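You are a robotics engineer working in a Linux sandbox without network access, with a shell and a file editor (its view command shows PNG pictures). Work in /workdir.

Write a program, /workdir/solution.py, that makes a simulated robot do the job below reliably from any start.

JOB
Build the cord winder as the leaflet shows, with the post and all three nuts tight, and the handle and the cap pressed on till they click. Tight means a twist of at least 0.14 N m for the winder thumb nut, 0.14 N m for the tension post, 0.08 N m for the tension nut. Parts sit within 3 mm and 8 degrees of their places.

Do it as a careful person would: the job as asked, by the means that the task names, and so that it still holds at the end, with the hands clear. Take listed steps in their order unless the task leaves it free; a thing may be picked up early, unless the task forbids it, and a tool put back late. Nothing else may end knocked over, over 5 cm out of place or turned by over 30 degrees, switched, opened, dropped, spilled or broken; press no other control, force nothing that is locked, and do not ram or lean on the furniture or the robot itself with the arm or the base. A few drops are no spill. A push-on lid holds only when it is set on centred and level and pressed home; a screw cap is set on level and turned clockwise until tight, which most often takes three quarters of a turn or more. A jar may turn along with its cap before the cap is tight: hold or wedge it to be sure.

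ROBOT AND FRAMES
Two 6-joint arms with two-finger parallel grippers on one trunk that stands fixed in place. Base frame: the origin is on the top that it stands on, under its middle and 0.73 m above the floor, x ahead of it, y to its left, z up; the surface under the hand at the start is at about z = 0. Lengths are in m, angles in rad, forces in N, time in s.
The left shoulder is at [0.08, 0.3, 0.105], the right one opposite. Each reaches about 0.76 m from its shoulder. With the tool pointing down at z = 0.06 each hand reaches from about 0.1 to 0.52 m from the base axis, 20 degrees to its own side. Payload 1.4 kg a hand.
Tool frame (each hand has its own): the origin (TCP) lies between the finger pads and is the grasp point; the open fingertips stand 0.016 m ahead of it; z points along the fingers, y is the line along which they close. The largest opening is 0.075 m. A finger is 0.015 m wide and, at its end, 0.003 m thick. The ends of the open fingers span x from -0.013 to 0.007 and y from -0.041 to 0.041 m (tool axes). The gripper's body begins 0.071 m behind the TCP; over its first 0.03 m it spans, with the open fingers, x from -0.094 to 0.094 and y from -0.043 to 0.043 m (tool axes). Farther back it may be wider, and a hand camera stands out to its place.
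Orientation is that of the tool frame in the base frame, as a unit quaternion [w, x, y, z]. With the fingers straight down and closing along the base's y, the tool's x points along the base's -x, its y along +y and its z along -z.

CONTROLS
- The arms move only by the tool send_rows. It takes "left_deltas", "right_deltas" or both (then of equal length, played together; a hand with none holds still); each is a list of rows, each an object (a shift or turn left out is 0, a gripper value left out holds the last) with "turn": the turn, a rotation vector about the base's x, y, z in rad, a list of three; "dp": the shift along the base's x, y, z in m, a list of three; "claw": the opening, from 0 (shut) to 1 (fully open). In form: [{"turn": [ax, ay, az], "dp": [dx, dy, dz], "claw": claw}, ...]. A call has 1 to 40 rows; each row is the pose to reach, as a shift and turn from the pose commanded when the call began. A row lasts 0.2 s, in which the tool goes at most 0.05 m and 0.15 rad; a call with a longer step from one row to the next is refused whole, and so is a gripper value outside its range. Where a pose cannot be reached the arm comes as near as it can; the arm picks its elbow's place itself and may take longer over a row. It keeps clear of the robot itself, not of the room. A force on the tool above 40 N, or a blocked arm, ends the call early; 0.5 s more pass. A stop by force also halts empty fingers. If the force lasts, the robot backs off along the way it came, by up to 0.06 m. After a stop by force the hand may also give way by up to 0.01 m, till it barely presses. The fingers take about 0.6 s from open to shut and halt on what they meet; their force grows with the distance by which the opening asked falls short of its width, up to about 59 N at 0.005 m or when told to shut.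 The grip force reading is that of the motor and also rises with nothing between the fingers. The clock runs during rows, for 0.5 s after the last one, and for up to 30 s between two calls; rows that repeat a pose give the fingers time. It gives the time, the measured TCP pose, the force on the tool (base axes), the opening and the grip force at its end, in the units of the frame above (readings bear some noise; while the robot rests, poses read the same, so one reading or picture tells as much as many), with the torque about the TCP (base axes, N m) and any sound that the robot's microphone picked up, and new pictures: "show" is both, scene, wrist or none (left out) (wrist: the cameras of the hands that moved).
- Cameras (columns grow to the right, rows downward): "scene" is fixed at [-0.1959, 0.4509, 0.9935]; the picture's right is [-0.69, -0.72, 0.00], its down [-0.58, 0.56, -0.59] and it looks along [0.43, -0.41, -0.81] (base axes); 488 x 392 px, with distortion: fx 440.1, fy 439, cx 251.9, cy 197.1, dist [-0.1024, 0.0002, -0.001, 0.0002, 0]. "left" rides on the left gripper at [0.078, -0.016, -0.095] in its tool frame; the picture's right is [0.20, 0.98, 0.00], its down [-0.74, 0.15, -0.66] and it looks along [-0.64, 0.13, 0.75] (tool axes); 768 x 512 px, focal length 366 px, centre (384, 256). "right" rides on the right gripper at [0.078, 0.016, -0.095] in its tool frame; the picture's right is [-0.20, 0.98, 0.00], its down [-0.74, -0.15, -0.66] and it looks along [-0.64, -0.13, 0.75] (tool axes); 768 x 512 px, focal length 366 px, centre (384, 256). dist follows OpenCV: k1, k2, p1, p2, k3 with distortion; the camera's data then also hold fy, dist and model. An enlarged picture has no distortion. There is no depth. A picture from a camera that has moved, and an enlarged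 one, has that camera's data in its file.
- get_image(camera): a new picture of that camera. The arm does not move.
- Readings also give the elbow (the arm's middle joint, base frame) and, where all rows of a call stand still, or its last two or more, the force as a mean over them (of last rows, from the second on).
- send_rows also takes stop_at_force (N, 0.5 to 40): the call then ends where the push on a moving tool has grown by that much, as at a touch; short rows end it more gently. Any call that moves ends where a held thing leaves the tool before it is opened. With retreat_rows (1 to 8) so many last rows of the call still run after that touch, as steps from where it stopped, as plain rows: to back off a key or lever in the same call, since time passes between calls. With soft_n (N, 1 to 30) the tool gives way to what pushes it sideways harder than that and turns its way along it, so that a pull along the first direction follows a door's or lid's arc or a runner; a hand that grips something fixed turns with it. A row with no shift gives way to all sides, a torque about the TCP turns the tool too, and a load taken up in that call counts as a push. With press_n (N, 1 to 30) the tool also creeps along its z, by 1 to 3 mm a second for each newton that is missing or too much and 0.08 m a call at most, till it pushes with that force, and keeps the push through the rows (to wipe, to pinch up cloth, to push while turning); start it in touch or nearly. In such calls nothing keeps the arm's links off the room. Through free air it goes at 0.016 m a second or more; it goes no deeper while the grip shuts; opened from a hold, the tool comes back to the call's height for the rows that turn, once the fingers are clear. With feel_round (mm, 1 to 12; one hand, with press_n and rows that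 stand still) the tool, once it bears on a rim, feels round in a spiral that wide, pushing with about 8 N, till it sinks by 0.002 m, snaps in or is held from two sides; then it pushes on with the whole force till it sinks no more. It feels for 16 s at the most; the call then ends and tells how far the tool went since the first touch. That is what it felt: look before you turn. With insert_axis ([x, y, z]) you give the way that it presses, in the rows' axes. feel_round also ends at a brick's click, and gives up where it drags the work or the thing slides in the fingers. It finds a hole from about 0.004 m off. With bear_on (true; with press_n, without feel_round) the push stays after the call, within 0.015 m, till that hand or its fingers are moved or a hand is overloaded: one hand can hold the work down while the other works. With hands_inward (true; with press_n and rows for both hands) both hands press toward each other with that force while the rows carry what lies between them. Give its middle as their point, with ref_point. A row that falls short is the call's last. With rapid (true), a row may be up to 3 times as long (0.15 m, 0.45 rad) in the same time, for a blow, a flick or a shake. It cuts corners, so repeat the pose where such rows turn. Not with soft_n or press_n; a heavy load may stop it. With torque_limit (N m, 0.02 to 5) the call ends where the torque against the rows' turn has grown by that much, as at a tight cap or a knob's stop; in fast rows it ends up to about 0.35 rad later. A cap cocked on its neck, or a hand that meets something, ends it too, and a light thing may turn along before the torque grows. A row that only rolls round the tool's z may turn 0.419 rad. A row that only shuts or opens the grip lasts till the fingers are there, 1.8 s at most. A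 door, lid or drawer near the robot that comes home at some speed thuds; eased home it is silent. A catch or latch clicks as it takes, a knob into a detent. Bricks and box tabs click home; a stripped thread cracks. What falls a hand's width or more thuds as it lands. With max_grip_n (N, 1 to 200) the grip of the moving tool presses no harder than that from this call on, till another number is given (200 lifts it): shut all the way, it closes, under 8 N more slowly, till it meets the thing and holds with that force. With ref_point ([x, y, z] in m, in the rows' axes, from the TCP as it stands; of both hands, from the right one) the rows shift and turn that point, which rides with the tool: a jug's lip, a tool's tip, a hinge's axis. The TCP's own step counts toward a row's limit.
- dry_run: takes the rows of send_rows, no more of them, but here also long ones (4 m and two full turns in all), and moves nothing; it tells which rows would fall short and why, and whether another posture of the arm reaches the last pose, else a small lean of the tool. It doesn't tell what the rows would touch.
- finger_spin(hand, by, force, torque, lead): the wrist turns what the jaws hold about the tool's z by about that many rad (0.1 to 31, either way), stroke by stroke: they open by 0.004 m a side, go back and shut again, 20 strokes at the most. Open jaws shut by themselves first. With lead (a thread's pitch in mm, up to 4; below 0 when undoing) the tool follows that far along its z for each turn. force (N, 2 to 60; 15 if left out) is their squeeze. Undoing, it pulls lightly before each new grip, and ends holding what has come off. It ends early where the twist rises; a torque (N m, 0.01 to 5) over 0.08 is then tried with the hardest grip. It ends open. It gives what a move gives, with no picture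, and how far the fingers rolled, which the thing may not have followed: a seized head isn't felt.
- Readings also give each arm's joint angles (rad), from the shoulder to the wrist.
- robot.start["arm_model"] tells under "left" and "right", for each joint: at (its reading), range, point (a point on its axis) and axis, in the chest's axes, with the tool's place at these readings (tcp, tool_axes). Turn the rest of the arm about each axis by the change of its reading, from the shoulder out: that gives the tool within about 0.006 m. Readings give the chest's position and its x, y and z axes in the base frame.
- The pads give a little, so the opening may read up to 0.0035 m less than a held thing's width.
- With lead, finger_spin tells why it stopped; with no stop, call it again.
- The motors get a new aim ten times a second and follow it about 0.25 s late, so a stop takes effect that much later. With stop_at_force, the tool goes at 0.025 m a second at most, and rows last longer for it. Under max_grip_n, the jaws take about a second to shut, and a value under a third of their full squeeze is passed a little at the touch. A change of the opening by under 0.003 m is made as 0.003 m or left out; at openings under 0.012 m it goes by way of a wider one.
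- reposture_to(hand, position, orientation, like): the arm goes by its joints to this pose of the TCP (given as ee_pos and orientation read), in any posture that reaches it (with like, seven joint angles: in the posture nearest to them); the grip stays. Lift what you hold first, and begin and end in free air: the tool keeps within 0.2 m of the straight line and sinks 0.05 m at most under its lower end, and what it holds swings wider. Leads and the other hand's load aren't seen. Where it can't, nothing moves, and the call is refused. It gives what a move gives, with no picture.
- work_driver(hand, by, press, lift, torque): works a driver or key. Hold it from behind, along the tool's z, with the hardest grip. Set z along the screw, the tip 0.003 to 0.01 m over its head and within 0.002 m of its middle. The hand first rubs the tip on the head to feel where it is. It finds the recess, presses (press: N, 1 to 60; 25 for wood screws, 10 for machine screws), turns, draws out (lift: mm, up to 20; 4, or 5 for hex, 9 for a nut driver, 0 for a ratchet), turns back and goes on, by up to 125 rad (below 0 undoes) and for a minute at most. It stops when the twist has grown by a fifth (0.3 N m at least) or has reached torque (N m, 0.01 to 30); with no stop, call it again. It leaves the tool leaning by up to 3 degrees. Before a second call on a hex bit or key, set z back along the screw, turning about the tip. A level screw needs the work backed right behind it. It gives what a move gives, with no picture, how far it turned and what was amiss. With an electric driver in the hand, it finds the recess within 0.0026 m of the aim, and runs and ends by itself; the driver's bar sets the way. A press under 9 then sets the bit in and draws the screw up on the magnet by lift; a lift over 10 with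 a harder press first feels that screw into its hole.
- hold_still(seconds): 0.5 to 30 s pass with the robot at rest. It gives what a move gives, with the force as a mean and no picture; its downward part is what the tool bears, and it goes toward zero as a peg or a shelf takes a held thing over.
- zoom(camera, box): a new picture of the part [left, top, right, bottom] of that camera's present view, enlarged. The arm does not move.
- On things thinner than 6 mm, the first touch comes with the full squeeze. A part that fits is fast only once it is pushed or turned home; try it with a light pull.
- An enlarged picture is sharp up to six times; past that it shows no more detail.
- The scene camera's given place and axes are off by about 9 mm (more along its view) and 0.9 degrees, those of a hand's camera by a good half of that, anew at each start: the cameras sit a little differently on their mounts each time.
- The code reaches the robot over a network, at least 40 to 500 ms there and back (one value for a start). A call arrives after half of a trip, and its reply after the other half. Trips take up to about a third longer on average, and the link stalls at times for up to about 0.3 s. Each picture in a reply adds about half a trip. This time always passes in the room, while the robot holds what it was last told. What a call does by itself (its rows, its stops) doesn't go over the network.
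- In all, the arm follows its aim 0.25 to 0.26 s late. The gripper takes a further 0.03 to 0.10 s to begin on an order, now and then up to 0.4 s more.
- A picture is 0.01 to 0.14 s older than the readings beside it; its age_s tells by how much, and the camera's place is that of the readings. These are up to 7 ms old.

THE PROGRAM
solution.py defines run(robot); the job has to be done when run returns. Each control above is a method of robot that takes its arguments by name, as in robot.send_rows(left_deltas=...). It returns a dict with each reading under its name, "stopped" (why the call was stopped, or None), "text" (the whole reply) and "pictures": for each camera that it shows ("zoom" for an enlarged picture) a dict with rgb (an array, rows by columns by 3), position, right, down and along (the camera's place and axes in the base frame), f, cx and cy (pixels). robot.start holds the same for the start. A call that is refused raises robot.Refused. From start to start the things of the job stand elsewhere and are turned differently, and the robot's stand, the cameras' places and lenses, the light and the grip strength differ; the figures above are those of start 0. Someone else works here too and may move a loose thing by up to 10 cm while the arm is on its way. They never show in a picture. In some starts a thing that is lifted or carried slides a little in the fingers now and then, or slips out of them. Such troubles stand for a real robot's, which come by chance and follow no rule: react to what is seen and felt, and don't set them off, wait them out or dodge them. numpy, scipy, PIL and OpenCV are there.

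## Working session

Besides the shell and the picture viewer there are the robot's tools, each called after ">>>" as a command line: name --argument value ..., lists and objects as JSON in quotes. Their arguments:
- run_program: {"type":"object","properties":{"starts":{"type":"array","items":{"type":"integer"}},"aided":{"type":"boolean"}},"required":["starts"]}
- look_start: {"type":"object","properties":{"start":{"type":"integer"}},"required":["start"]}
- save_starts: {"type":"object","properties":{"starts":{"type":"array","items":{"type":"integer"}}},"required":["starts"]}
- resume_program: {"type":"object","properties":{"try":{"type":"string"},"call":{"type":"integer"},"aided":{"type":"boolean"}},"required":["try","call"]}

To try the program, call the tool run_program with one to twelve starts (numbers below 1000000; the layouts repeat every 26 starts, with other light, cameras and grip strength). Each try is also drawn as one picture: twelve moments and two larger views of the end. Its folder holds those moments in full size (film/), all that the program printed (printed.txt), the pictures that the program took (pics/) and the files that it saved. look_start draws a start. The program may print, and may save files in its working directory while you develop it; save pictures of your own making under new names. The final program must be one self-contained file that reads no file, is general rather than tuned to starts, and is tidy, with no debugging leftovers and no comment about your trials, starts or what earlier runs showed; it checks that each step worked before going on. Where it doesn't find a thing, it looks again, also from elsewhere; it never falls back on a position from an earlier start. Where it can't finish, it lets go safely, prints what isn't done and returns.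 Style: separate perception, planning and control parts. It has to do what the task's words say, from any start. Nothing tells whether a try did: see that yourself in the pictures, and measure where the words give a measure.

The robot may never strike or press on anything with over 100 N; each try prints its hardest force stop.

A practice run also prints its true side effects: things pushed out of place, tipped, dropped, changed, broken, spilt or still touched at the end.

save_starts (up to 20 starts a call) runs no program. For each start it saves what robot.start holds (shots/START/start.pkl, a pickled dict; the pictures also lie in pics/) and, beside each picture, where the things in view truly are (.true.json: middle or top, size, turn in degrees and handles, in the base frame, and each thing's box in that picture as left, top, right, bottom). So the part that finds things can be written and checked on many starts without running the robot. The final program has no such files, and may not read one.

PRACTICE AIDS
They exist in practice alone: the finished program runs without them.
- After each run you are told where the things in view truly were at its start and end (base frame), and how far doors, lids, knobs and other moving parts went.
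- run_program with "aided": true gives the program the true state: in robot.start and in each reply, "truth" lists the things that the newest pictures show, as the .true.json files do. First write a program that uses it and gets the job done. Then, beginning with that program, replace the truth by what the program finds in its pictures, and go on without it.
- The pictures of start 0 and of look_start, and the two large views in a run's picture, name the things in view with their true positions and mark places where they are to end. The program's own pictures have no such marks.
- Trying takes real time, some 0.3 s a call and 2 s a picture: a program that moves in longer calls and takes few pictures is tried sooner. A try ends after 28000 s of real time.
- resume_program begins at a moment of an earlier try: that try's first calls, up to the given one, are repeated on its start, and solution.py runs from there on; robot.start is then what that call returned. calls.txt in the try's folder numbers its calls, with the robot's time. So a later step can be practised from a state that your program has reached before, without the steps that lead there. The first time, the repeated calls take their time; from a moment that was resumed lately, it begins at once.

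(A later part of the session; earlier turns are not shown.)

```bash
cd /workdir && cat src/a_geometry.py src/c_models.py src/h_control.py
```

```text
import copy
import functools
import numpy as np
import cv2
from scipy import ndimage
from scipy.spatial import ConvexHull
from scipy.spatial.transform import Rotation

cv2.setNumThreads(1)

# ======================================================================================
# Geometry and kinematics
# ======================================================================================

MM = 0.001
DEG = np.pi / 180
EX, EY, EZ = np.eye(3)


def unit(v):
    v = np.asarray(v, float)
    return v / np.maximum(np.linalg.norm(v, axis=-1, keepdims=True), 1e-12)


def rot(vector):
    return cv2.Rodrigues(np.asarray(vector, float))[0]


def rotvec(matrix):
    return Rotation.from_matrix(matrix).as_rotvec()


def pose(position=(0, 0, 0), rotation=None):
    T = np.eye(4)
    T[:3, 3] = position
    if rotation is not None:
        T[:3, :3] = rotation
    return T


def inv(T):
    back = np.array(T)
    back[..., :3, :3] = T[..., :3, :3].swapaxes(-1, -2)
    back[..., :3, 3:] = -back[..., :3, :3] @ T[..., :3, 3:]
    return back


def apply(T, points):
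    return np.asarray(points, float) @ T[:3, :3].T + T[:3, 3]


def apply_each(poses, points):
    """The points as placed by each of several poses."""
    return points @ poses[..., :3, :3].swapaxes(-1, -2) + poses[..., None, :3, 3]


def twist(axis, point=(0, 0, 0)):
    K = np.zeros((4, 4))
    K[:3, :3] = np.cross(np.eye(3), axis)
    K[:3, 3] = np.cross(point, axis)
    return K


def hinged(K, angles):
    """The poses that turn by the angles about the axis of a twist."""
    angles = np.asarray(angles, float)[..., None, None]
    return np.eye(4) + np.sin(angles) * K + (1 - np.cos(angles)) * (K @ K)


def shifted(T, shift):
    T = np.array(T)
    T[..., :3, 3] += shift
    return T


def turned(T, vector, about=None):
    """T turned by a rotation vector (outer axes) about a point, by default its own origin."""
    about = T[:3, 3] if about is None else np.asarray(about, float)
    R = rot(vector)
    return pose(about + R @ (T[:3, 3] - about), R @ T[:3, :3])


def nudged(T, step):
    """T after a step of six numbers: a shift and a turn about its own origin, in outer axes."""
    return pose(T[:3, 3] + step[:3], rot(step[3:]) @ T[:3, :3])


def difference(T, reference):
    """The step of six numbers that takes reference to T."""
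    return np.r_[T[:3, 3] - reference[:3, 3], rotvec(T[:3, :3] @ reference[:3, :3].T)]


def swing_between(a, b):
    """The shortest rotation vector that takes direction a to direction b."""
    axis = np.cross(a, b)
    size = np.linalg.norm(axis)
    if size < 1e-9:
        return np.zeros(3) if np.dot(a, b) > 0 else np.pi * unit(np.cross(a, [0.3, 0.5, 0.8]))
    return axis / size * np.arctan2(size, np.dot(a, b))


def angle_between(a, b):
    return np.arctan2(np.linalg.norm(np.cross(a, b)), np.dot(a, b))


def wrap(angle, period=2 * np.pi):
    return (angle + period / 2) % period - period / 2


def heading(angle):
    return np.array([np.cos(angle), np.sin(angle), 0.0])


def azimuth(v):
    return np.arctan2(v[..., 1], v[..., 0])


def lattice(*axes):
    return np.stack(np.meshgrid(*axes, indexing="ij"), -1).reshape(-1, len(axes))


def tilt_of(T):
    """The angle between a frame's z and the vertical."""
    return np.arccos(np.clip(T[..., 2, 2], -1, 1))


def spun(T, angles):
    """The poses of T turned about the vertical through its origin."""
    return hinged(twist(EZ, T[:3, 3]), angles) @ T


def full_circle(count):
    return np.arange(count) * 2 * np.pi / count


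def upright(x, y, z=0.0, yaw=0.0):
    return pose([x, y, z], rot(yaw * EZ))


def spread_of(shift, turn):
    """The covariance of a step of six numbers, from the standard deviations of its shift and turn."""
    return np.diag(np.r_[np.broadcast_to(shift, 3), np.broadcast_to(turn, 3)] ** 2.0)


def in_axes(R, spread):
    """A covariance of steps, given in a frame with rotation R, in the outer axes."""
    both = np.kron(np.eye(2), R)
    return both @ spread @ both.T


def carry(offset):
    """The matrix that gives the step of a point at an offset from the step of the origin."""
    matrix = np.eye(6)
    matrix[:3, 3:] = np.cross(offset, np.eye(3))
    return matrix


class Grid:
    """Square cells over the robot's surroundings; rows run along x and columns along y."""

    def __init__(self, pitch):
        self.pitch, self.corner = pitch, np.array([-0.4, -1.05])
        self.shape = (round(1.35 / pitch), round(2.1 / pitch))
        self.x, self.y = (self.corner[:, None, None] + np.indices(self.shape) * pitch).astype(np.float32)

    def index(self, points):
        cells = np.round((np.asarray(points)[..., :2] - self.corner) / self.pitch).astype(int)
        return np.clip(cells[..., 0], 0, self.shape[0] - 1), np.clip(cells[..., 1], 0, self.shape[1] - 1)

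    def polygon(self, points):
        """Points in the form that OpenCV draws."""
        return np.round((np.asarray(points)[..., 1::-1] - self.corner[::-1]) / self.pitch).astype(np.int32)

    def distance_to(self, point):
        return np.hypot(self.x - point[0], self.y - point[1])


class Kinematics:
    """One arm as the robot reads it. Joints: yaw, shoulder, elbow, pitch, swing, roll; all zero with the tool down."""

    AXES = np.array([EZ, EY, EY, EY, EX, EZ])
    POINTS = np.array([[0, 0, 0], [0.02, 0, 0], [0.02, 0, 0.264], [0.265, 0, 0.324],
                       [0.265, 0, 0.25], [0.265, 0, 0.25]])
    TWISTS = np.array([twist(axis, point) for axis, point in zip(AXES, POINTS)])
    TOOL = pose([0.221, 0, 0.0837], np.diag([-1.0, 1.0, -1.0]))
    ZERO = np.array([0, 0, 1, 1, 1, 0]) * np.pi / 2
    REAL_JOINTS = [0, 1, 3, 4, 5, 6]

    def __init__(self, side, start):
        model = start["arm_model"][side]
        self.side, self.mirror = side, 1 if side == "left" else -1
        self.signs = np.array([-self.mirror, 1, 1, 1, self.mirror, self.mirror])
        self.origin = np.array([*model["point"][0][:2], start["chest position"][2]])
        limits = (np.array(model["range"])[self.REAL_JOINTS].T - self.ZERO) * self.signs
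        self.lower, self.upper = limits.min(0), limits.max(0)

    def from_reply(self, reply):
        """The joint angles that agree best with the rounded angles and tool pose in a reply."""
        q = (np.array(reply[self.side + "_joint angles"])[self.REAL_JOINTS] - self.ZERO) * self.signs
        w, x, y, z = reply[self.side + "_orientation"]
        read = pose(reply[self.side + "_ee_pos"], Rotation.from_quat([x, y, z, w]).as_matrix())
        weights = np.repeat([6.0, 0.7], 3)
        J = self.jacobian(q) * weights[:, None]
        return q + np.linalg.solve(J.T @ J + np.eye(6), J.T @ (difference(read, self.forward(q)) * weights))

    def links(self, q):
        """How each link has moved from where it is at zero angles."""
        moves = hinged(self.TWISTS, q)
        moves[..., 0, :3, 3] += self.origin
        for i in range(1, 6):
            moves[..., i, :, :] = moves[..., i - 1, :, :] @ moves[..., i, :, :]
        return moves

    def forward(self, q):
        return self.links(q)[..., 5, :, :] @ self.TOOL

    def jacobian(self, q, point=None):
        """The step of a point that rides with the tool, by default the TCP, for a step of each joint."""
        links = self.links(q)
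        point = (links[5] @ self.TOOL)[:3, 3] if point is None else point
        axes = np.einsum("nij,nj->ni", links[:, :3, :3], self.AXES)
        pivots = np.einsum("nij,nj->ni", links[:, :3, :3], self.POINTS) + links[:, :3, 3]
        return np.vstack([np.cross(axes, point - pivots).T, axes.T])

    def inverse(self, T):
        """The elbow-up joint angles for tool poses, not a number where too far; limits are not checked."""
        moved = T @ inv(self.TOOL)
        wrist = moved[..., :3, :3] @ self.POINTS[4] + moved[..., :3, 3] - self.origin
        yaw = azimuth(wrist)
        R = hinged(self.TWISTS[0], -yaw) @ moved
        lean = np.arctan2(R[..., 0, 2], R[..., 2, 2])
        swing = -np.arcsin(np.clip(R[..., 1, 2], -1, 1))
        roll = np.arctan2(R[..., 1, 0], R[..., 1, 1])
        upper, fore, hand = np.diff(self.POINTS[1:5], axis=0)
        x = np.hypot(wrist[..., 0], wrist[..., 1]) - self.POINTS[1, 0] - hand[2] * np.sin(lean)
        z = wrist[..., 2] - hand[2] * np.cos(lean)
        a, b = np.linalg.norm(upper), np.linalg.norm(fore)
        cosine = (x * x + z * z - a * a - b * b) / (2 * a * b)
        bend = np.arccos(np.where(np.abs(cosine) < 0.97, cosine, np.nan))
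        shoulder = np.arctan2(x, z) - np.arctan2(b * np.sin(bend), a + b * cosine)
        elbow = bend - np.arctan2(fore[0], fore[2])
        return np.stack([yaw, shoulder, elbow, lean - shoulder - elbow, swing, roll], -1)

    def margin(self, q):
        """How far the nearest joint is from its end."""
        return np.nan_to_num(np.minimum(q - self.lower, self.upper - q).min(-1), nan=-1.0)


# ======================================================================================
# Models of the hand, the fixtures and the parts (lengths in mm, measured from pictures)
# ======================================================================================

TOOTH = [(-3.5, 2.4), (0.0, 1.9), (2.4, 0.68)]
FULL_OPENING = 75 * MM
FINGER_TIP = np.array([[6.5, 0, 16], [-5.7, 0, 16]]) * MM
FINGER_SKEW = rot(np.array([0.38, -0.35, 0.29]) * DEG)


def mirrored(solids, side):
    return [(loops * [1, -1, 1])[:, ::-1] for loops in solids] if side == "left" else solids


def finger_solids(gap):
    """The right hand's fingers in its tool frame, each from its sections as (z, outer y)."""
    solids = []
    for sign, sections in ((1, [(-61.4, 24.7), (-53.5, 24.8), (-11.1, 7.5), (16, 3.0)]),
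                           (-1, [(-61.4, 23.4), (-47.4, 23.1), (-10.4, 7.8), (16, 3.1)])):
        loops = []
        for z, outer in sections:
            inner, back = np.interp(z, [-61.4, 16], [4.2, 0]), np.interp(z, [-61.4, 16], [-78.2, -6.3])
            loops.append([(6.3, inner, z), (6.3, outer, z), (back, outer, z), (back, inner, z)])
        loops = np.array(loops) + [0, gap / MM / 2, 0]
        caps = np.repeat(loops[[0, -1]].mean(1, keepdims=True), 4, 1)
        loops = np.concatenate([caps[:1], loops, caps[1:]])
        solids.append((loops if sign > 0 else (loops * [1, -1, 1])[:, ::-1]) @ FINGER_SKEW.T)
    return solids


@functools.lru_cache(32)
def hand_meshes(gap, side):
    """The fingers and the palm."""
    half = gap / MM / 2
    palm = [box(-87, 8, -half - 26, -half + 37, -75, -59), box(-87, -3, -48, 48, -100, -64)]
    return Mesh(*mirrored(finger_solids(gap), side)), Mesh(*mirrored(palm, side))


@functools.lru_cache(32)
def hand_spheres(gap):
    """Spheres (x, y, z, radius) that fill the hand, with a margin that grows away from the fingertips."""
    spheres = []
    for z in (14.5, 11.5, 7.5, 2, -5, -13, -22, -32, -43, -54):
        inner, back = np.interp(z, [-61.4, 16], [4.2, 0]), np.interp(z, [-61.4, 16], [-77.5, -5.6])
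        radius = (np.interp(z, [-50, -11, 16], [24.5, 7.8, 3.0]) - inner) / 2
        first, last = back + 1.2 * radius, 6.5 - radius
        spheres += [(x, sign * (gap / MM / 2 + inner + radius), z, radius + 0.04 * (14.5 - z)) for sign in (1, -1)
                    for x in np.linspace(first, last, int((last - first) / max(1.4 * radius, 4)) + 2)]
    width = max(gap / MM / 2 + 37, 48) - 10
    spheres += [(x, y, -70, 14) for x, y in lattice(np.linspace(-80, 0, 6), np.linspace(-width, width, 7))]
    spheres += [(x, y, -95, 26) for x, y in lattice([-72, -44, -14], [-30, 0, 30])]
    spheres += [(x, y, -102, 22) for x, y in lattice([30, 60, 88], [-14, 14])]
    spheres += [(-44, 0, z, 38) for z in (-125, -166)]
    return np.array(spheres) * MM


# Spheres that fill the upper arm, the forearm and the wrist at zero angles, by the number of their link.
ARM_SPHERES = {1: np.array([(20, 0, z, 50) for z in (130, 200, 264)]) * MM,
               2: np.array([(x, 0, 324, 45) for x in (60, 120, 190, 265)]) * MM,
               3: np.array([(x, 0, 250, 38) for x in (305, 335)]) * MM}
UPPER_ARM = Mesh(*[cylinder(55, z, z + 30, 12, (20, 0)) for z in range(0, 300, 30)])
FOLDED_ARM = Mesh(cylinder(60, 0, 400), box(-160, 245, -70, 70, 140, 520))
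SHOULDER = Mesh(box(-45, 44, -104, 104, 0, 8), cylinder(48, 0, 140))
POLE = Mesh(cylinder(56, 0, 25), cylinder(30, 0, 1000))

PLATE_TOP, WASHER_TOP = 14, 16
CRANK_X, IDLER_X, REEL_X, POST_X, SLOT_X = -101, -40.5, 0, 62.4, 106.5
PLATE_OUTLINE = rounded_box(-158.4, 127, -47.9, 47.9, 10)


def spindle(x, washer, shoulder, tip):
    return [cylinder(washer, PLATE_TOP - 1, WASHER_TOP, 24, (x, 0)),
            lathe([(0, 15), (5, 15), (5, shoulder), (3, shoulder + 0.5), (3, tip), (0, tip)], 16, (x, 0))]


PLATE = Mesh(prism(PLATE_OUTLINE, 0, PLATE_TOP),
             cylinder(3.3, 13, 14.02, 16, (POST_X, 0)),
             box(SLOT_X - 2.95, SLOT_X + 2.95, -6.45, 6.45, 13, 14.02),
             *[cylinder(4.8, 13, 18.4, 16, (x, y)) for x in (-147, 115.6) for y in (-36.1, 36.1)],
             *spindle(CRANK_X, 15, 55, 64), *spindle(IDLER_X, 10, 35, 42.4), *spindle(REEL_X, 9, 87, 96.4))
LETTERING = box(28, 100, -42, -28, 13, 14.02)

BOARD_TOP, BOARD_HOLE = 12, (67.5, 12.8, 22)
BOARD = Mesh(box(-92.3, 92.3, -112.7, 112.7, 0, BOARD_TOP),
             tube(3.4, 11, 11, BOARD_HOLE[2], 24) + [*BOARD_HOLE[:2], 0],
             lathe([(0, 11), (16, 11), (16, 19.4), (7.5, 19.4), (7.5, 22.3), (0, 22.3)], 24, (-52.4, 75)),
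             cylinder(2.5, 11, 21, 16, (65, -45)), box(67, 81, 65, 85, 11, 24.7))

# The leaflet's frame lies in its face; the wall stands behind it.
LEAFLET_FACE = pose(np.array([0, -96.5, 1.5]) * MM, rot(60 * DEG * EX))
LEAFLET = Mesh(box(-211, 211, 0, 301, -3, 0))
BEHIND_LEAFLET = Mesh(box(-215, 215, -90, 100, 0, 12), box(-215, 215, 30, 100, 0, 230), box(-2000, 2000, 150, 500, 0, 1500))
# What the hands keep clear of till the table has been searched: parts anywhere, and cones beside the leaflet.
LOW_THINGS, TALL_THINGS = Mesh(box(-400, 900, -900, 900, 0, 70)), Mesh(box(215, 700, -45, 150, 0, 170))
CONE = Mesh(lathe([(0, 0), (47, 0), (44, 70), (37, 145), (17, 145), (15, 165), (0, 165)], 24))


class Kind:
    """A kind of part. Its frame stands on its underside, as it is built in.

    tone: its lightness, redness and warmth against those of the table.
    waists: where the fingers may take it, each a radius and the lowest and highest z in mm, the best first.
    sides: for a part that is not round, the azimuths along which the fingers may close, one list for each waist.
    period: the turn after which it looks the same; zero for a round part.
    reversible: it fits either way up. blind: its ends differ mainly by the bore in the lower one.
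    stands: it can be left standing on the table."""

    def __init__(self, name, tone, mesh, waists, squeeze=30, sides=None, period=0.0, reversible=False, blind=False, stands=True):
        self.name, self.mesh, self.squeeze, self.period, self.reversible = name, mesh, squeeze, period, reversible
        self.waists, self.sides, self.blind, self.stands = np.array(waists) * MM, sides, blind, stands
< truncated lines 359-370 >
...     return angle_between(a, b)
        a, b = (abs(v[2]) if self.reversible else v[2] for v in (a, b))
        return abs(np.arcsin(np.clip(a, -1, 1)) - np.arcsin(np.clip(b, -1, 1)))

    def spread_points(self, count):
        points = np.vstack([self.mesh.vertices, self.mesh.middles])
        distances, chosen = np.linalg.norm(points - self.mesh.centre, axis=1), []
        for _ in range(count):
            chosen.append(points[distances.argmax()])
            distances = np.minimum(distances, np.linalg.norm(points - chosen[-1], axis=1))
        return np.array(chosen)

    def bottom(self, T):
        return (self.mesh.vertices @ T[2, :3]).min() + T[2, 3]

    def grounded(self, T, level):
        return shifted(T, (level - self.bottom(T)) * EZ)


def gear(teeth):
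    return prism(gear_outline(teeth, 1.25 * teeth - 0.18), 0, 9.4)


def knurled_nut(radius, hub, height):
    return Mesh(lathe([(3.9, 0), (hub, 0), (hub, 4.1), (radius, 4.1), (radius, height), (3.4, height)]))


YELLOW, BLUE, WHITE, WOOD = (-0.35, 0.09, 1.03), (-0.7, -0.5, -1.0), (0.12, -0.06, -0.13), (-0.3, 0.15, 0.2)
ORANGE, BLACK, RED, STEEL = (-0.3, 0.51, 0.75), (-1.03, -0.12, -0.29), (-0.58, 1.02, 0.35), (0.05, -0.08, -0.22)
BRASS, GREEN = (-0.45, 0.17, 0.85), (-0.54, -0.53, 0.03)
PIN_X, ARM_TOP = 50, 37.5
PINION = Kind("reel pinion", YELLOW, Mesh(gear(12), cylinder(11.15, 9, 13), lathe([(0, 10), (8.8, 10), (8.8, 18.8), (0, 18.8)], 6),
                                  tube(5.3, 7.55, 10, 69.4, 24)), [(7.55, 50, 70), (7.55, 24, 50)], period=60 * DEG)
IDLER = Kind("idler gear", BLUE, Mesh(gear(20), tube(5.3, 10.03, 9, 19.4)), [(10, 11, 20), (27.2, 1.5, 9.4)], period=18 * DEG)
CRANK = Kind("crank wheel", WHITE, Mesh(gear(28), tube(5.3, 12.9, 9, ARM_TOP), prism(stadium(7, PIN_X, 9), 29.4, ARM_TOP - 0.01),
                                 lathe([(0, 37), (3.95, 37), (3.95, 59.5), (3, 61.8), (0, 61.8)], 16, (PIN_X, 0))),
             [(12.9, 20, 38)], squeeze=45, sides=[[90, 270]], period=360 * DEG)
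HANDLE = Kind("crank handle", WOOD, Mesh(lathe([(5, 0), (7.9, 0), (9.4, 3), (9.4, 33.3), (7.3, 35.7), (0, 35.7), (0, 25), (4.2, 25)])),
              [(9.4, 16, 33)], squeeze=45, blind=True)
CAP = Kind("idler cap", ORANGE, Mesh(lathe([(3.6, 0), (8.95, 0), (8.95, 9.9), (7.55, 11.1), (0, 11.1), (0, 8), (3.2, 8)])),
           [(9, 2, 10)], squeeze=45, blind=True)
THUMB_NUT = Kind("thumb nut", BLACK, knurled_nut(11.6, 7.45, 14), [(11.8, 3, 14)])
DRIVE_FLANGE = Kind("drive flange", BLACK, Mesh(np.array([ring(r, z, 36) for r, z in [
    (hexagon(17.6), 0), (28.05, 0), (28.05, 5.1), (14.15, 5.1), (14.15, 11.4), (hexagon(17.2), 11.4)]])),
    [(14.1, 6, 11.5), (28, 1.2, 5)], period=60 * DEG)
CORE = Kind("reel core", WOOD, Mesh(tube(14.5, 17, 0, 43.4)), [(17, 26, 44)], squeeze=8, reversible=True)
TOP_FLANGE = Kind("top flange", RED, Mesh(lathe([(7.95, 0), (14, 0), (14, 6.8), (28.2, 6.8), (28.2, 11.7), (7.95, 11.7)], 40)), [(28, 3, 12)])
POST = Kind("tension post", STEEL, Mesh(lathe([(0, 0), (2.75, 0), (2.75, 8.1), (8.95, 8.1), (8.95, 36.7), (7.6, 36.7), (7.6, 43.8),
                                        (2.55, 43.8), (2.55, 70), (0, 70)], 24)), [(9, 22, 37), (9, 8, 22)], squeeze=45, stands=False)
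DISC = Kind("tension disc", STEEL, Mesh(lathe([(3.35, 3.7), (8.9, 3.7), (13.95, 0), (14, 0), (14, 0.9), (9, 4.7), (3.35, 4.7)]), crease=25 * DEG),
            [(14, -4, 4.5)], squeeze=12)
SPRING = Kind("tension spring", STEEL, Mesh(tube(4.0, 4.7, 0, 13.4, 20)), [(4.6, 4, 14)], squeeze=8, reversible=True)
TENSION_NUT = Kind("tension nut", BRASS, knurled_nut(9.65, 6, 13), [(9.8, 3, 13)])
GUIDE = Kind("cord guide", GREEN, Mesh(on_end(prism(stadium(12, 48.2, 9.05), -3.88, 3.88)),
                                on_end(cylinder(4.95, -4.15, 4.15, 16, (48.9, 0))), box(-2.6, 2.6, -6, 6, 0, 12.5)),
             [(4, 26, 42), (9.05, 30, 48)], sides=[[0, 180], [90, 270]], period=180 * DEG, stands=False)
KIT = [PINION, IDLER, CRANK, HANDLE, CAP, THUMB_NUT, THUMB_NUT, DRIVE_FLANGE, CORE, TOP_FLANGE, POST, DISC, DISC, SPRING,
       TENSION_NUT, GUIDE]

# Where the board's holders keep parts, in the board's frame.
HOLDERS = [(DISC, pose(np.array([-53, -41, 17.2]) * MM)), (DISC, pose(np.array([12, -41, 21]) * MM) @ DISC.flip),
           (GUIDE, pose(np.array([74, 75, 12.5]) * MM)), (POST, pose(np.array([*BOARD_HOLE[:2], BOARD_HOLE[2] - 8.1]) * MM))]


# ======================================================================================
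# Control: the arms
# ======================================================================================

class Trouble(Exception):
    """A step did not go as planned; the job looks again and tries anew."""


class Arm:
    """Moves one arm by its joints, making up for their friction, and keeps what it last read."""

    DRAG = np.array([4.5, 8.5, 9.0, 6.0, 6.0, 6.0]) * 1e-3
    STIFFNESS = np.array([100.0, 120.0, 100.0, 10.0, 10.0, 10.0])
    ROW_SHIFT, ROW_TURN, ROWS = 0.048, 0.145, 40

    def __init__(self, robot, model):
        self.robot, self.model, self.side, self.kinematics = robot, model, model.side, model.kinematics
        self.q, self.lag, self.reply = self.kinematics.from_reply(robot.start), np.zeros(6), robot.start
        self.aim, self.way, self.heard, self.squeezing = None, np.zeros(6), "", False

    @property
    def gap(self):
        return self.reply[self.side + "_finger_gap"]

    @property
    def force(self):
        return np.array(self.reply[self.side + "_contact_force"])

    @property
    def hand(self):
        return self.model.hand(self.q, self.lag)

    def read(self, reply, path=()):
        """Take in a reply; the joints are taken to have come there along the path."""
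        q = self.kinematics.from_reply(reply)
        trail = np.array([self.q, *path]) if len(path) else np.array([self.q, q])
        steps = np.diff(trail, axis=0)
        share = np.abs(steps) + 1e-9
        for step in steps + (q - trail[-1]) * share / share.sum(0):
            self.lag = np.clip(self.lag - step / TrueArm.PLAY, -1, 1)
        self.q, self.reply = q, reply

    @property
    def twist(self):
        """The moment with which the hand turns what it holds clockwise, as seen from above."""
        return self.reply[self.side + "_moment"][2]

    def reposture(self, q):
        """Let the robot go to the joint angles by itself, which also makes its command known."""
        T = self.kinematics.forward(q)
        x, y, z, w = Rotation.from_matrix(T[:3, :3]).as_quat()
        try:
            reply = self.robot.reposture_to(hand=self.side, position=T[:3, 3].tolist(), orientation=[w, x, y, z])
        except self.robot.Refused:
            self.aim = self.q
        else:
            self.read(reply)
            self.aim = np.array(q)
        self.way = np.zeros(6)

    def command(self, aims, path=(), claw=None, **options):
        """Send joint commands as rows, splitting the steps that are too long."""
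        if self.aim is None:
            self.reposture(self.q)
        rows, last = [], self.aim
        for aim in np.clip(aims, self.kinematics.lower + 0.004, self.kinematics.upper - 0.004):
            step = difference(self.kinematics.forward(aim), self.kinematics.forward(last))
            turn = max(np.linalg.norm(step[3:]), np.abs(aim - last).max())
            count = int(max(np.linalg.norm(step[:3]) / self.ROW_SHIFT, turn / self.ROW_TURN)) + 1
            rows, last = [*rows, *np.linspace(last, aim, count + 1)[1:]], aim
        while rows:
            origin = self.kinematics.forward(self.aim)
            steps = [difference(T, origin) for T in self.kinematics.forward(np.array(rows[:self.ROWS]))]
            count = next((i for i, step in enumerate(steps) if np.linalg.norm(step[3:]) > 2.9), len(steps))
            deltas = [{"dp": step[:3].tolist(), "turn": step[3:].tolist()} for step in steps[:count]]
            if claw is not None:
                deltas[0]["claw"], self.squeezing = float(np.clip(claw / FULL_OPENING, 0, 1)), claw == 0
            try:
                reply = self.robot.send_rows(**{self.side + "_deltas": deltas}, **options)
            except self.robot.Refused as refusal:
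                self.aim = None
                raise Trouble(f"a move of the {self.side} arm was refused: {refusal}") from None
            self.aim, rows = rows[count - 1], rows[count:]
            self.heard += str(reply.get("heard", ""))
            if reply["stopped"]:
                self.read(reply)
                self.aim = None
                raise Trouble(f"the {self.side} arm was stopped: {reply['stopped']}")
        self.read(reply, path)

    def follow(self, path, push=0.0, **options):
        """Run through readings, one for each row, each joint commanded ahead by its friction."""
        aims, last = [], self.q
        for q in path:
            moving = np.abs(q - last) > 4e-4
            self.way, last = np.where(moving, np.sign(q - last), self.way), np.where(moving, q, last)
            aims.append(q + self.way * self.DRAG)
        self.command(np.array(aims) + push, path, **options)

    def move(self, waypoints, speed=1.0, **options):
        """Run the joints straight from one waypoint to the next, slowing down at each."""
        path, last = [], self.q
        for q in waypoints:
            poses = self.kinematics.forward(np.linspace(last, q, 9))
            steps = np.array([difference(b, a) for a, b in zip(poses, poses[1:])])
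            rows = 8 * max(np.linalg.norm(steps[:, :3], axis=1).max() / 0.042, np.linalg.norm(steps[:, 3:], axis=1).max() / 0.13)
            path += [last + share * (q - last) for share in eased(rows / speed)]
            last = q
        self.follow(path, **options)

    def line(self, goal, pace, start=None):
        """Readings that take the true hand straight to a pose, by about pace metres a row."""
        start = self.model.hand(self.q) if start is None else start
        step = difference(goal, start)
        rows = max(np.linalg.norm(step[:3]) / pace, np.linalg.norm(step[3:]) / 0.12)
        path = self.model.solve(np.array([nudged(start, share * step) for share in eased(rows)]))
        if self.kinematics.margin(path).min() < 0:
            raise Trouble(f"the {self.side} arm cannot reach that far")
        return path

    def glide(self, goal, pace=15 * MM, **options):
        self.follow(self.line(goal, pace), **options)

    def withdraw(self, lift, draw=0.0):
        """Rise straight, then draw back along the fingers."""
        top = backed_off(self.hand, lift)
        self.follow([*self.line(top, 10 * MM), *(self.line(backed_off(top, 0, draw), 15 * MM, top) if draw else ())])

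    def rise(self, most):
        """Go straight up as far as the arm can, up to a height."""
        heights = np.linspace(most, 0, 7)[:-1]
        able = self.kinematics.margin(self.model.solve(np.array([backed_off(self.hand, height) for height in heights]))) > 0.02
        if able.any():
            self.withdraw(heights[able.argmax()])

    def touch_down(self, T, point, expected, most):
        """Sink slowly from the pose T till a point of the hand's frame is held up. Gives how far it got, or None."""
        for depth in np.arange(expected + 5 * MM, most + 5 * MM, 3 * MM):
            self.glide(shifted(T, -depth * EZ), 2.5 * MM)
            sunk = (apply(T, point) - apply(self.hand, point))[2]
            if sunk < depth - 3.8 * MM:
                return sunk
        return None

    def settle(self, T, point):
        """Make up for what a point of the hand's frame has fallen short of the pose T. Gives what is left of that."""
        for _ in range(3):
            miss = apply(T, point) - apply(self.hand, point)
            if np.linalg.norm(miss[:2]) < 1.8 * MM and miss[2] > -1.2 * MM or miss[2] < -6 * MM:
                break
            self.glide(shifted(T, 0.3 * miss))
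        return apply(T, point) - apply(self.hand, point)

    def wound(self, q, point, wrench):
        """By how much the joints' commands must lead for the hand to exert a force at a point, and a moment."""
        return self.model.sensitivity(q, self.lag, point)[:, :6].T @ wrench / self.STIFFNESS

    def exert(self, point, force=(0, 0, 0), moment=(0, 0, 0)):
        lead = self.wound(self.q, point, np.r_[force, moment])
        self.command([self.q + lead + np.clip(lead, -self.DRAG, self.DRAG)] * 2)

    def relax(self):
        self.way = np.zeros(6)
        self.command([self.q])

    def circle(self, hand, axis, start, end, force=0.0, **options):
        """Turn the hand's pose about a vertical axis from one angle to another, pressing down with a force."""
        turns = start + (end - start) * eased(abs(end - start) / 0.135)
        path = self.model.solve(hinged(twist(EZ, axis), turns) @ hand)
        push = np.array([self.wound(q, axis, np.r_[0, 0, -force, 0, 0, 0]) for q in path])
        self.follow(path, push, **options)

    def trim(self, point, target, tolerance, tries=6):
        """Bring a point of the hand's frame over a target, moving only the wrist, whose steps are the finest."""
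        for _ in range(tries):
            now = apply(self.hand, point)
            if np.linalg.norm((target - now)[:2]) < tolerance:
                break
            step = np.zeros(6)
            step[3:5] = np.linalg.solve(self.model.sensitivity(self.q, self.lag, now)[:2, 3:5], (target - now)[:2])
            step[np.abs(step) < 0.45 * tolerance / Body.LEVERS] = 0
            self.way = np.sign(step)
            self.command([self.q + step + self.way * (self.DRAG + TrueArm.PLAY * (self.way * self.lag + 1))])

    def set_gap(self, gap):
        self.command([self.q if self.aim is None else self.aim], claw=gap, max_grip_n=200)

    def grip(self, force):
        self.command([self.q if self.aim is None else self.aim], claw=0.0, max_grip_n=force)

    def view(self):
        reply = self.robot.get_image(camera=self.side)
        return View(self.model, self.q, self.lag, self.gap, Picture(reply["pictures"][self.side]))

    def enlarged(self, view, point, radius):
        """An enlarged picture of what lies within a radius of a point."""
        seen = apply(inv(view.camera), point)
        size = np.array([view.picture.width, view.picture.height])
        half = np.clip(view.picture.f * radius / max(seen[2], 0.03), 43, 255) * np.array([1.5, 1])
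        middle = np.clip(view.picture.project(seen), half, size - half)
        reply = self.robot.zoom(camera=self.side, box=np.r_[middle - half, middle + half].astype(int).tolist())
        return Picture(reply["pictures"]["zoom"])


def eased(rows):
    """The shares of a way at the ends of about so many rows, beginning and ending slowly."""
    count = int(np.ceil(rows + 2.2)) if rows > 0.8 else 1 + int(rows > 0.3)
    paces = np.minimum(np.minimum(np.arange(1, count + 1) * 0.45, np.arange(count, 0, -1) ** 1.5 * 0.17), 1)
    return np.cumsum(paces) / paces.sum()
```

```bash
cd /workdir && cat src/g_planning.py
```

```text
# ======================================================================================
# Planning: free space, routes, grasps and places
# ======================================================================================

CLEAR_SIGHT = unit([0, -0.38, 1])  # in a hand camera's axes: midway between the fingertips and the picture's edge


class Room:
    """The table and everything that is known to stand on it."""

    HORIZON = 30 * MM

    def __init__(self, things=()):
        self.things = list(things)

    def without(self, *things):
        return Room(thing for thing in self.things if thing not in things)

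    def gaps(self, centres, radii, horizon):
        """The gap between each sphere and the nearest thing, as far as a horizon."""
        gaps, radii = np.full(len(centres), horizon), np.broadcast_to(radii, len(centres))
        squares = np.einsum("ij,ij->i", centres, centres)
        for thing in self.things:
            middle, reach = thing.middle, thing.mesh.size + horizon
            near = np.flatnonzero(squares - 2 * np.einsum("ij,j->i", centres, middle) + middle @ middle < (radii + reach) ** 2)
            if len(near):
                distances = thing.mesh.distance(apply(inv(thing.pose), centres[near])) - radii[near]
                gaps[near] = np.minimum(gaps[near], distances)
        return gaps

    def clearance(self, spheres):
        """For each set of spheres (x, y, z, radius), the least gap to the table or a thing."""
        gaps = self.gaps(spheres[..., :3].reshape(-1, 3), spheres[..., 3].ravel(), self.HORIZON).reshape(spheres.shape[:-1])
        return np.minimum(gaps, spheres[..., 2] - spheres[..., 3]).min(-1)


def placed_spheres(poses, spheres):
    centres = apply_each(poses, spheres[:, :3])
    return np.concatenate([centres, np.broadcast_to(spheres[:, 3:], (*centres.shape[:-1], 1))], -1)


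def backed_off(hand, lift, draw=0.0):
    """A hand's pose raised by lift and drawn back along its fingers."""
    return shifted(hand, lift * EZ - draw * hand[..., :3, 2])


class Body:
    """One arm in the room, with its fingers at some gap and perhaps a load, given as spheres in the hand's frame."""

    LEVERS = np.array([0.45, 0.45, 0.4, 0.25, 0.2, 0.14])
    HIGH = np.array([-0.2, 0.12, -0.12, 0.0])
    MARGIN, JOINT_MARGIN = 16 * MM, 0.04

    def __init__(self, arm, room, gap, load=None):
        self.arm, self.room = arm, room
        self.spheres = hand_spheres(gap) if load is None else np.vstack([hand_spheres(gap), load])

    def clearance(self, q):
        links = self.arm.links(q)
        spheres = [placed_spheres(links[..., i, :, :], group) for i, group in ARM_SPHERES.items()]
        return self.room.clearance(np.concatenate([*spheres, placed_spheres(self.arm.hand(q), self.spheres)], -2))

    def reaches(self, q):
        return self.arm.kinematics.margin(q) > self.JOINT_MARGIN

    def approach_cost(self, hands, lift, draw=0.0, needed=0.0):
        """What it costs to come to each of the hand's poses, along the fingers by draw and then down by lift.

        It is infinite where it cannot be done."""
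        way = [backed_off(hands, height) for height in (0, *np.arange(6 * MM, lift, 12 * MM), lift)]
        way += [backed_off(hands, lift, share * draw) for share in (0.5, 1) if draw]
        q = self.arm.solve(np.stack(way, 1))
        margins = self.arm.kinematics.margin(q).min(1)
        costs, able = np.full(len(hands), np.inf), margins > self.JOINT_MARGIN
        if able.any():
            able[able] = self.clearance(q[able, 0]) > needed
        if able.any():
            gaps = self.clearance(q[able, 1:]).min(1)
            tight = np.maximum(1 - gaps / (7 * MM), 0)
            costs[able] = np.where(gaps > needed, 0.1 / margins[able] + 4 * tight ** 2, np.inf)
        return costs

    def length(self, path):
        return np.linalg.norm(np.diff(path, axis=0) * self.LEVERS, axis=1).sum()

    def is_free(self, a, b, ends, growth=0.15):
        """Whether the joints can run straight from a to b; near some ends the gap may be as small as it is there."""
        q = np.linspace(a, b, int(self.length([a, b]) / (12 * MM)) + 2)
        needed = np.full(len(q), self.MARGIN)
        for end, gap in ends:
            needed = np.minimum(needed, gap - 1.5 * MM + growth * np.linalg.norm((q - end) * self.LEVERS, axis=1))
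        return (self.clearance(q) >= needed).all()

    def ways_out(self, q, ends):
        """Free ways from q: straight up, and from there on toward the folded pose. Their tops join the ends."""
        ways, rise, here = [], [q], [(q, self.clearance(q))]
        for lift in (0, 25, 50, 75, 110):
            top = self.arm.solve(shifted(self.arm.hand(q), lift * MM * EZ)) if lift else q
            if lift and not (self.reaches(top) and self.is_free(q, top, here, 0.0)):
                break
            rise = [q, top] if lift else rise
            ways.append(rise)
            ends.append((top, self.clearance(top)))
            for share in (0.35, 0.7, 1.0):
                folded = top + share * np.r_[0, self.HIGH - top[1:5], 0]
                if not self.is_free(top, folded, ends):
                    break
                ways.append([*rise, folded])
        return ways

    def route(self, start, goal):
        """Joint angles to pass through, the goal included, or None."""
        ends = [(q, self.clearance(q)) for q in (start, goal)]
        if self.is_free(start, goal, ends):
            return [goal]
        outs, ins = (self.ways_out(q, ends) for q in (start, goal))
        pairs = sorted(((a, b) for a in outs for b in ins),
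                       key=lambda pair: self.length([*pair[0], *pair[1][::-1]]) + 0.03 * (len(pair[0]) + len(pair[1])))
        for a, b in pairs[:30] + pairs[30::4]:
            if self.is_free(a[-1], b[-1], ends):
                return [*a[1:], *b[::-1]]
        random = np.random.default_rng(0)
        for _ in range(150):
            a, b = (ways[random.integers(len(ways))] for ways in (outs, ins))
            via = (a[-1] + b[-1]) / 2 + random.normal(0, [0.3, 0.3, 0.3, 0.4, 0.5, 1.0])
            if self.reaches(via) and self.is_free(a[-1], via, ends) and self.is_free(via, b[-1], ends):
                return [*a[1:], via, *b[::-1]]
        return None


class Grasp:
    """A pose of the hand in a part's frame, and the width of the part between the fingers."""

    PAD = np.array([0, 0, 10 * MM])
    ROOM_TO_TAKE, ROOM_TO_LEAVE, OVER_GROUND = (13 * MM, 7 * MM), 6 * MM, 1.5 * MM

    def __init__(self, kind, hand, width, cost=0.0):
        self.kind, self.hand, self.width, self.cost = kind, hand, width, cost

    @property
    def lean(self):
        """The angle between the fingers and the part's downward axis."""
        return np.pi - tilt_of(self.hand)

    @property
    def span(self):
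        """The gap that open fingers need; more than the width where they stand askew to the part."""
        return self.width + 22 * MM * (abs(self.hand[2, 1]) > 0.2)

    @property
    def load(self):
        return placed_spheres(inv(self.hand), self.kind.skin)

    @property
    def key(self):
        """The same for grasps that differ only by a turn that the part allows."""
        rows = self.hand[:3] if self.kind.sides else self.hand[2]
        return (self.width, *np.round(rows * [15, 15, 15, 300]).ravel())

    def closed(self, hand=None):
        """The grasp once the fingers, from this or another pose, have brought the part's axis midway between them."""
        hand = self.hand if hand is None else hand
        pad = apply(hand, self.PAD)
        hand = turned(hand, swing_between(hand[:3, 1], hand[:3, 1] * [1, 1, 0]), pad)
        return Grasp(self.kind, shifted(hand, -(pad @ hand[:3, 1]) * hand[:3, 1]), self.width, self.cost)


def closing_directions(part, waist, awkward):
    R = part.pose[:3, :3]
    if part.kind.sides:
        directions = [R @ heading(angle * DEG) for angle in part.kind.sides[waist]]
        return [d for d in directions if abs(d[2]) < 0.5]
    level = np.cross(R[:, 2], EZ)
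    if np.linalg.norm(level) > 0.55:
        variants = lattice([0, 30, -30], [0, 18, -18]) * DEG if awkward else [(0, 0)]
        return [rot(skew * EZ) @ rot(roll * R[:, 2]) @ unit(sign * level) for sign in (1, -1) for skew, roll in variants]
    directions = [unit(np.cross(R[:, 2], heading(angle))) for angle in full_circle(24)]
    return [d for d in directions if abs(d[2]) < 0.3]


def grasps_of(part, ground=0.0, awkward=False):
    """The ways in which the fingers fit round a part as it lies over a ground; the awkward ones turn it as they close."""
    kind, T, grasps = part.kind, part.pose, []
    back, rise = inv(T), T[2, 2]
    for waist, (radius, low, high) in enumerate(kind.waists):
        heights = [low + 6 * MM] if rise > 0.8 else [high - 6 * MM] if rise < -0.8 else np.linspace(low + 5 * MM, high - 3 * MM, 3)
        for closing in closing_directions(part, waist, awkward):
            down = -T[:3, 2] * np.sign(rise) if abs(rise) > 0.8 else unit(closing * closing[2] - EZ)
            for lean in np.array([0, 8, 16, 24, 30, 34, 38, 41, 45, 50, 56, -8, -16, -24, -32, -37, -41, -46, -52]) * DEG:
                along = rot(closing * lean) @ down
                R = np.c_[np.cross(closing, along), closing, along]
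                for height in heights:
                    hand = back @ pose(apply(T, height * EZ) - R @ Grasp.PAD, R)
                    if rise > 0.6:
                        hand = shifted(hand, max(low - apply(hand, FINGER_TIP)[:, 2].min(), 0) * EZ)
                    lowest = apply(T @ hand, FINGER_TIP)[:, 2].min() - abs(closing[2]) * (radius + 8 * MM)
                    hand = shifted(hand, max(ground + Grasp.OVER_GROUND - lowest, 0) * back[:3, 2])
                    cost = 2.0 * waist + (lean / (50 * DEG)) ** 2 + 6 * abs(closing[2]) + 4 * abs(hand[2, 1])
                    grasps.append(Grasp(kind, hand, 2 * radius, cost))
    return grasps


def room_below(part, grasp, gap, ground):
    """How far open fingers could sink from a grasp before they meet the ground or a ledge of the part."""
    tips = apply(part.pose @ grasp.hand, np.vstack([FINGER_TIP + sign * (gap / 2 + 1.5 * MM) * EY for sign in (1, -1)]))
    depths = [depth for depth in np.arange(0, 6, 0.5) * MM if part.mesh.distance(apply(inv(part.pose), tips - depth * EZ)).min() < 0]
    return min([tips[:, 2].min() - ground, *depths])


class Taking:
    """A grasp that an arm can come down on, with the gap to which it opens."""

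    LIFT, DRAW = 15 * MM, 23 * MM

    def __init__(self, arm, grasp, gap, cost):
        self.arm, self.grasp, self.gap, self.cost = arm, grasp, gap, cost


def takings_of(arm, room, part, grasps):
    """The grasps that the arm can make, the cheapest first."""
    found = []
    for span in {grasp.span for grasp in grasps}:
        waiting = [grasp for grasp in grasps if grasp.span == span]
        for extra, spare in enumerate(Grasp.ROOM_TO_TAKE):
            if not waiting:
                break
            gap = min(span + spare, FULL_OPENING)
            hands = part.pose @ np.array([grasp.hand for grasp in waiting])
            costs = Body(arm, room.without(part), gap).approach_cost(hands, Taking.LIFT, Taking.DRAW)
            for i in np.flatnonzero(costs < np.inf):
                if part.mesh.distance(apply(waiting[i].hand, hand_spheres(gap)[:, :3])).min() < 1.5 * MM:
                    costs[i] = np.inf
            found += [Taking(arm, g, gap, g.cost + cost + 1.5 * extra) for g, cost in zip(waiting, costs) if cost < np.inf]
            waiting = [g for g, cost in zip(waiting, costs) if cost > 2]
    return sorted(found, key=lambda taking: taking.cost)


class Goal:
    """Poses in which a part may be left, each with a cost, and the lift from which it has to come down on them."""

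    def __init__(self, poses, costs, lift):
        self.poses, self.costs, self.lift = poses, np.broadcast_to(costs, len(poses)), lift

    def best(self, arm, room, grasp, needed=0.0):
        """The cost and the pose of the best way to leave a part so held, with a gap that is needed to other things."""
        hands = self.poses @ grasp.hand
        leans = np.pi - tilt_of(hands)
        costs = np.where(leans < 65 * DEG, self.costs + 2 * (leans / (50 * DEG)) ** 2, np.inf)
        body, least, best = Body(arm, room, grasp.width + Grasp.ROOM_TO_LEAVE), np.inf, None
        for batch in np.array_split(np.argsort(costs), len(costs) // 60 + 1):
            batch = batch[costs[batch] < least]
            if len(batch):
                totals = costs[batch] + body.approach_cost(hands[batch], self.lift, needed=needed)
                if totals.min() < least:
                    least, best = totals.min(), self.poses[batch[totals.argmin()]]
        return least, best


def free_spots(room, ground, arms, part, count=8):
    """Roomy places within the outline of ground points that one of the arms reaches with ease, and their costs."""
    faces = ConvexHull(ground[:, :2]).equations
    spots = lattice(np.arange(0.1, 0.62, 0.02), np.arange(-0.56, 0.57, 0.02), [8 * MM])
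    spots = spots[(spots[:, :2] @ faces[:, :2].T + faces[:, 2]).max(1) < 0]
    gaps = room.gaps(spots, np.linalg.norm(part.mesh.vertices[:, :2], axis=1).max(), 70 * MM)
    costs = np.where(gaps > 14 * MM, (1 - gaps / (70 * MM)) ** 2 * 6, np.inf) + np.linalg.norm(spots - part.middle, axis=1)
    strains = [((np.linalg.norm((spots - arm.kinematics.origin)[:, :2], axis=1) - 0.31) / 0.14) ** 4 for arm in arms]
    costs, chosen = costs + np.min(strains, 0), []
    ranks = costs + 2.0 * (np.max(strains, 0) > 1.5)
    while len(chosen) < count and ranks.min() < 14:
        chosen.append((spots[ranks.argmin()] * [1, 1, 0], costs[ranks.argmin()]))
        distances = np.linalg.norm(spots - spots[ranks.argmin()], axis=1)
        ranks = np.where(distances < 0.05, np.inf, ranks + 1.5 * (distances < 0.15))
    return chosen


class Layover:
    """Places on the table where a part can be left, no further from upright than it is, each with a cost."""

    TURNS, LIFT = hinged(twist(EZ), full_circle(12)), 35 * MM

    def __init__(self, part, spots):
        self.kind = kind = part.kind
        rests = [rest for rest in kind.rests if kind.stands or abs(rest[2, 2]) < 0.9]
        most = max(tilt_of(part.pose), min(tilt_of(rest) for rest in rests)) + 25 * DEG
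        self.rests = [self.settled(kind, rest) for rest in rests if tilt_of(rest) < most]
        self.places = np.array([shifted(self.TURNS, spot) for spot, _ in spots]).reshape(-1, 4, 4)
        self.costs = [np.repeat([cost for _, cost in spots], len(self.TURNS)) for _ in self.rests]

    @staticmethod
    def settled(kind, T):
        """The pose on the table with its middle over the origin and, if the part is round, its axis leaning toward x."""
        if not kind.sides:
            T = turned(T, -azimuth(T[:3, 2]) * EZ)
        return kind.grounded(shifted(T, -apply(T, kind.mesh.centre)), 0.0)

    def look_ahead(self, rooms, goal_for):
        """Add to each place what it costs to take the part on from there; rooms holds the room of each arm."""
        for rest, costs in zip(self.rests, self.costs):
            grasps = {grasp.key: grasp for grasp in grasps_of(Thing(self.kind.mesh, rest, self.kind))}.values()
            onward = np.full(len(costs), np.inf)
            for arm, room in rooms.items():
                ways = [(g.cost + goal_for(g).best(arm, room, g)[0], g) for g in grasps]
                for cost, g in sorted((way for way in ways if way[0] < np.inf), key=lambda way: way[0])[:10]:
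                    body = Body(arm, room, min(g.width + Grasp.ROOM_TO_TAKE[0], FULL_OPENING))
                    onward = np.minimum(onward, cost + body.approach_cost(self.places @ rest @ g.hand, Taking.LIFT, Taking.DRAW, MM))
            onward = onward.reshape(-1, len(self.TURNS))
            if abs(rest[2, 2]) > 0.98 and not self.kind.sides:
                onward[:] = onward.min(1, keepdims=True)
            costs += (onward + sum(np.isinf(np.roll(onward, step, 1)) for step in (1, -1))).ravel()
        return self

    def goal_for(self, grasp):
        """The poses for a part so held: in a rest, or so near it that it drops into it."""
        kind, closing, poses, totals = self.kind, grasp.hand[:3, 1], [np.eye(4)[None]], [[np.inf]]
        for rest, costs in zip(self.rests, self.costs):
            tilts = [tilt_of(rest), np.pi - tilt_of(rest)][:1 + kind.reversible]
            downs = [-rest[2, :3]] if kind.sides else [rot(unit(closing * [1, 1, 0]) * sign * tilt) @ -EZ for tilt in tilts
                                                       for sign in ((1, -1) if np.sin(tilt) > 0.1 else (1,))]
            for down in downs:
                lean = angle_between(down, grasp.hand[:3, 2])
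                for slack in () if abs(down @ closing) > 0.2 or lean > 60 * DEG else (0, 4, -4, 8, -8) if lean > 35 * DEG else (0,):
                    T = pose(rotation=rot(swing_between(rot(closing * slack * DEG) @ down, -EZ)))
                    if angle_between(T[:3, :3] @ grasp.hand[:3, 2], -EZ) < min(lean + 1e-3, 52 * DEG):
                        poses.append(self.places @ self.settled(kind, T))
                        totals.append(costs + (slack / 5) ** 2)
        return Goal(np.concatenate(poses), np.concatenate(totals), self.LIFT)


def plan_transfer(rooms, takings, goal_for):
    """The cheapest of the takings, counting the way to leave the part; goal_for gives the Goal for a grasp."""
    best, least, known = None, np.inf, {}
    for taking in takings:
        if taking.cost >= least:
            break
        held = taking.grasp.closed()
        key = taking.arm.side, held.key
        if key not in known:
            known[key] = goal_for(held).best(taking.arm, rooms[taking.arm], held)[0]
        if taking.cost + known[key] < least:
            best, least = taking, taking.cost + known[key]
    return least, best


def plan_fetching(rooms, part, takings, goal_for, spots):
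    """The first move on the way to a goal: a taking, and the layover on the table that it leads to, if one is needed."""
    plans, layover = [], None
    for moves in range(1, 5):
        cost, taking = plan_transfer(rooms, takings, goal_for)
        plans.append((cost + 2 * moves, taking, layover))
        if min(plan[0] for plan in plans) < 7 + 6 * moves or not takings or not spots or moves == 4:
            break
        layover = Layover(part, spots).look_ahead(rooms, goal_for)
        goal_for = layover.goal_for
    return min(plans, key=lambda plan: plan[0])


def random_postures(arm, count=20000):
    """Joint angles with the hand well over the table and its camera looking down."""
    low, high = [-2.0, -0.7, -0.6, -1.7, -0.9, -1.95], [2.0, 0.9, 0.8, -0.08, 0.9, 1.95]
    q = np.random.default_rng(1).uniform(low, high, (count, 6))
    hands = np.concatenate([arm.hand(batch) for batch in np.array_split(q, 20)])
    return q[(hands[:, 2, 3] > 0.09) & (hands[:, 2, 3] < 0.42) & ((hands @ arm.mount)[:, 2, 2] < -0.45)]


def sharpness(view, q, points):
    """For each posture and point, the pixels to a millimetre of table; zero where the hand's camera would not see it."""
    cameras = view.arm.camera(q)
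    seen = apply_each(inv(cameras), points)
    pixels = view.picture.project(seen)
    u, v = np.clip(pixels, 0, view.picture.bounds[1]).astype(int).transpose(2, 0, 1)
    clear = view.picture.contains(pixels, 20) & (seen[..., 2] > 0.05) & ~view.hand_mask(view.picture, 16)[v, u]
    distances = np.linalg.norm(seen, axis=-1)
    steepness = (cameras[:, None, 2, 3] - points[:, 2]) / distances
    return clear * (steepness > 0.45) * view.picture.f * MM / distances * np.sqrt(np.abs(steepness))


def viewing_postures(body, start, point, radius, avoid=(), axis=None):
    """Joint angles that give a near, slanting and unhindered view of a point, the best first.

    avoid: directions not to look from. axis: a level direction along which to look, if it can be done."""
    arm = body.arm
    lean, side, roll, distances = lattice([-0.5, -0.25, 0, 0.25, 0.5, 0.8], [-0.6, -0.3, 0, 0.3, 0.6], np.linspace(-1.9, 1.9, 9),
                                          [0.19, 0.23, 0.28, 0.35]).T
    hands = upright(*point, azimuth(point - arm.kinematics.origin)) @ hinged(twist(EY), -lean) @ hinged(twist(EX), side)
    hands = hands @ hinged(twist(EZ), roll) @ pose(rotation=Kinematics.TOOL[:3, :3])
    targets = apply(arm.mount, CLEAR_SIGHT * distances[:, None])
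    hands[:, :3, 3] -= np.einsum("nij,nj->ni", hands[:, :3, :3], targets)
    q = arm.solve(hands)
    able = body.reaches(q) & (hands[:, 2, 3] > 0.08)
    q, distances, directions = q[able], distances[able], unit((hands[able] @ arm.mount)[:, :3, 3] - point)
    costs = (np.arccos(directions[:, 2]) / (38 * DEG) - 1) ** 2 * 3 + 8 * np.abs(distances - 4.2 * radius)
    costs += np.linalg.norm((q - start) * Body.LEVERS, axis=1)
    for direction in avoid:
        costs += 4 * np.maximum(directions @ direction - 0.5, 0)
    if axis is not None:
        costs += 8 * np.maximum(0.55 - np.abs(directions @ axis), 0)
    lines = point + directions[:, None] * np.linspace(radius + 12 * MM, 0.17, 12)[:, None]
    gaps = body.room.gaps(lines.reshape(-1, 3), 0.0, Room.HORIZON).reshape(-1, 12).min(1)
    return q[np.argsort(costs + 3 * np.maximum(1 - gaps / min(radius, 15 * MM), 0))]


def screwing_arcs(body, hand, axis, needed):
    """The unbroken ranges of turns about a vertical axis through which the hand can go, each as lowest and highest."""
    turns = np.arange(-6.3, 6.3, 0.05)
    q = body.arm.solve(hinged(twist(EZ, axis), turns) @ hand)
    free = body.arm.kinematics.margin(q) > 0.08
    free[free] = body.clearance(q[free]) > needed
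    return [(turns[span][0], turns[span][-1]) for span, in ndimage.find_objects(ndimage.label(free)[0])]


def arc_nearest(arcs, least=40 * DEG):
    """Of the arcs that are not shorter than least, the one nearest to no turn at all, or None."""
    return min((arc for arc in arcs if arc[1] - arc[0] > least), key=lambda arc: max(arc[0], -arc[1]), default=None)


def first_reachable(body, start, postures, tries=12):
    """The route to the first of the postures that is clear of everything and can be got to, or None."""
    for batch in np.array_split(postures, len(postures) // 60 + 1):
        for q in batch[body.clearance(batch) > Body.MARGIN + 4 * MM] if len(batch) else ():
            route, tries = body.route(start, q), tries - 1
            if route or not tries:
                return route
    return None
```

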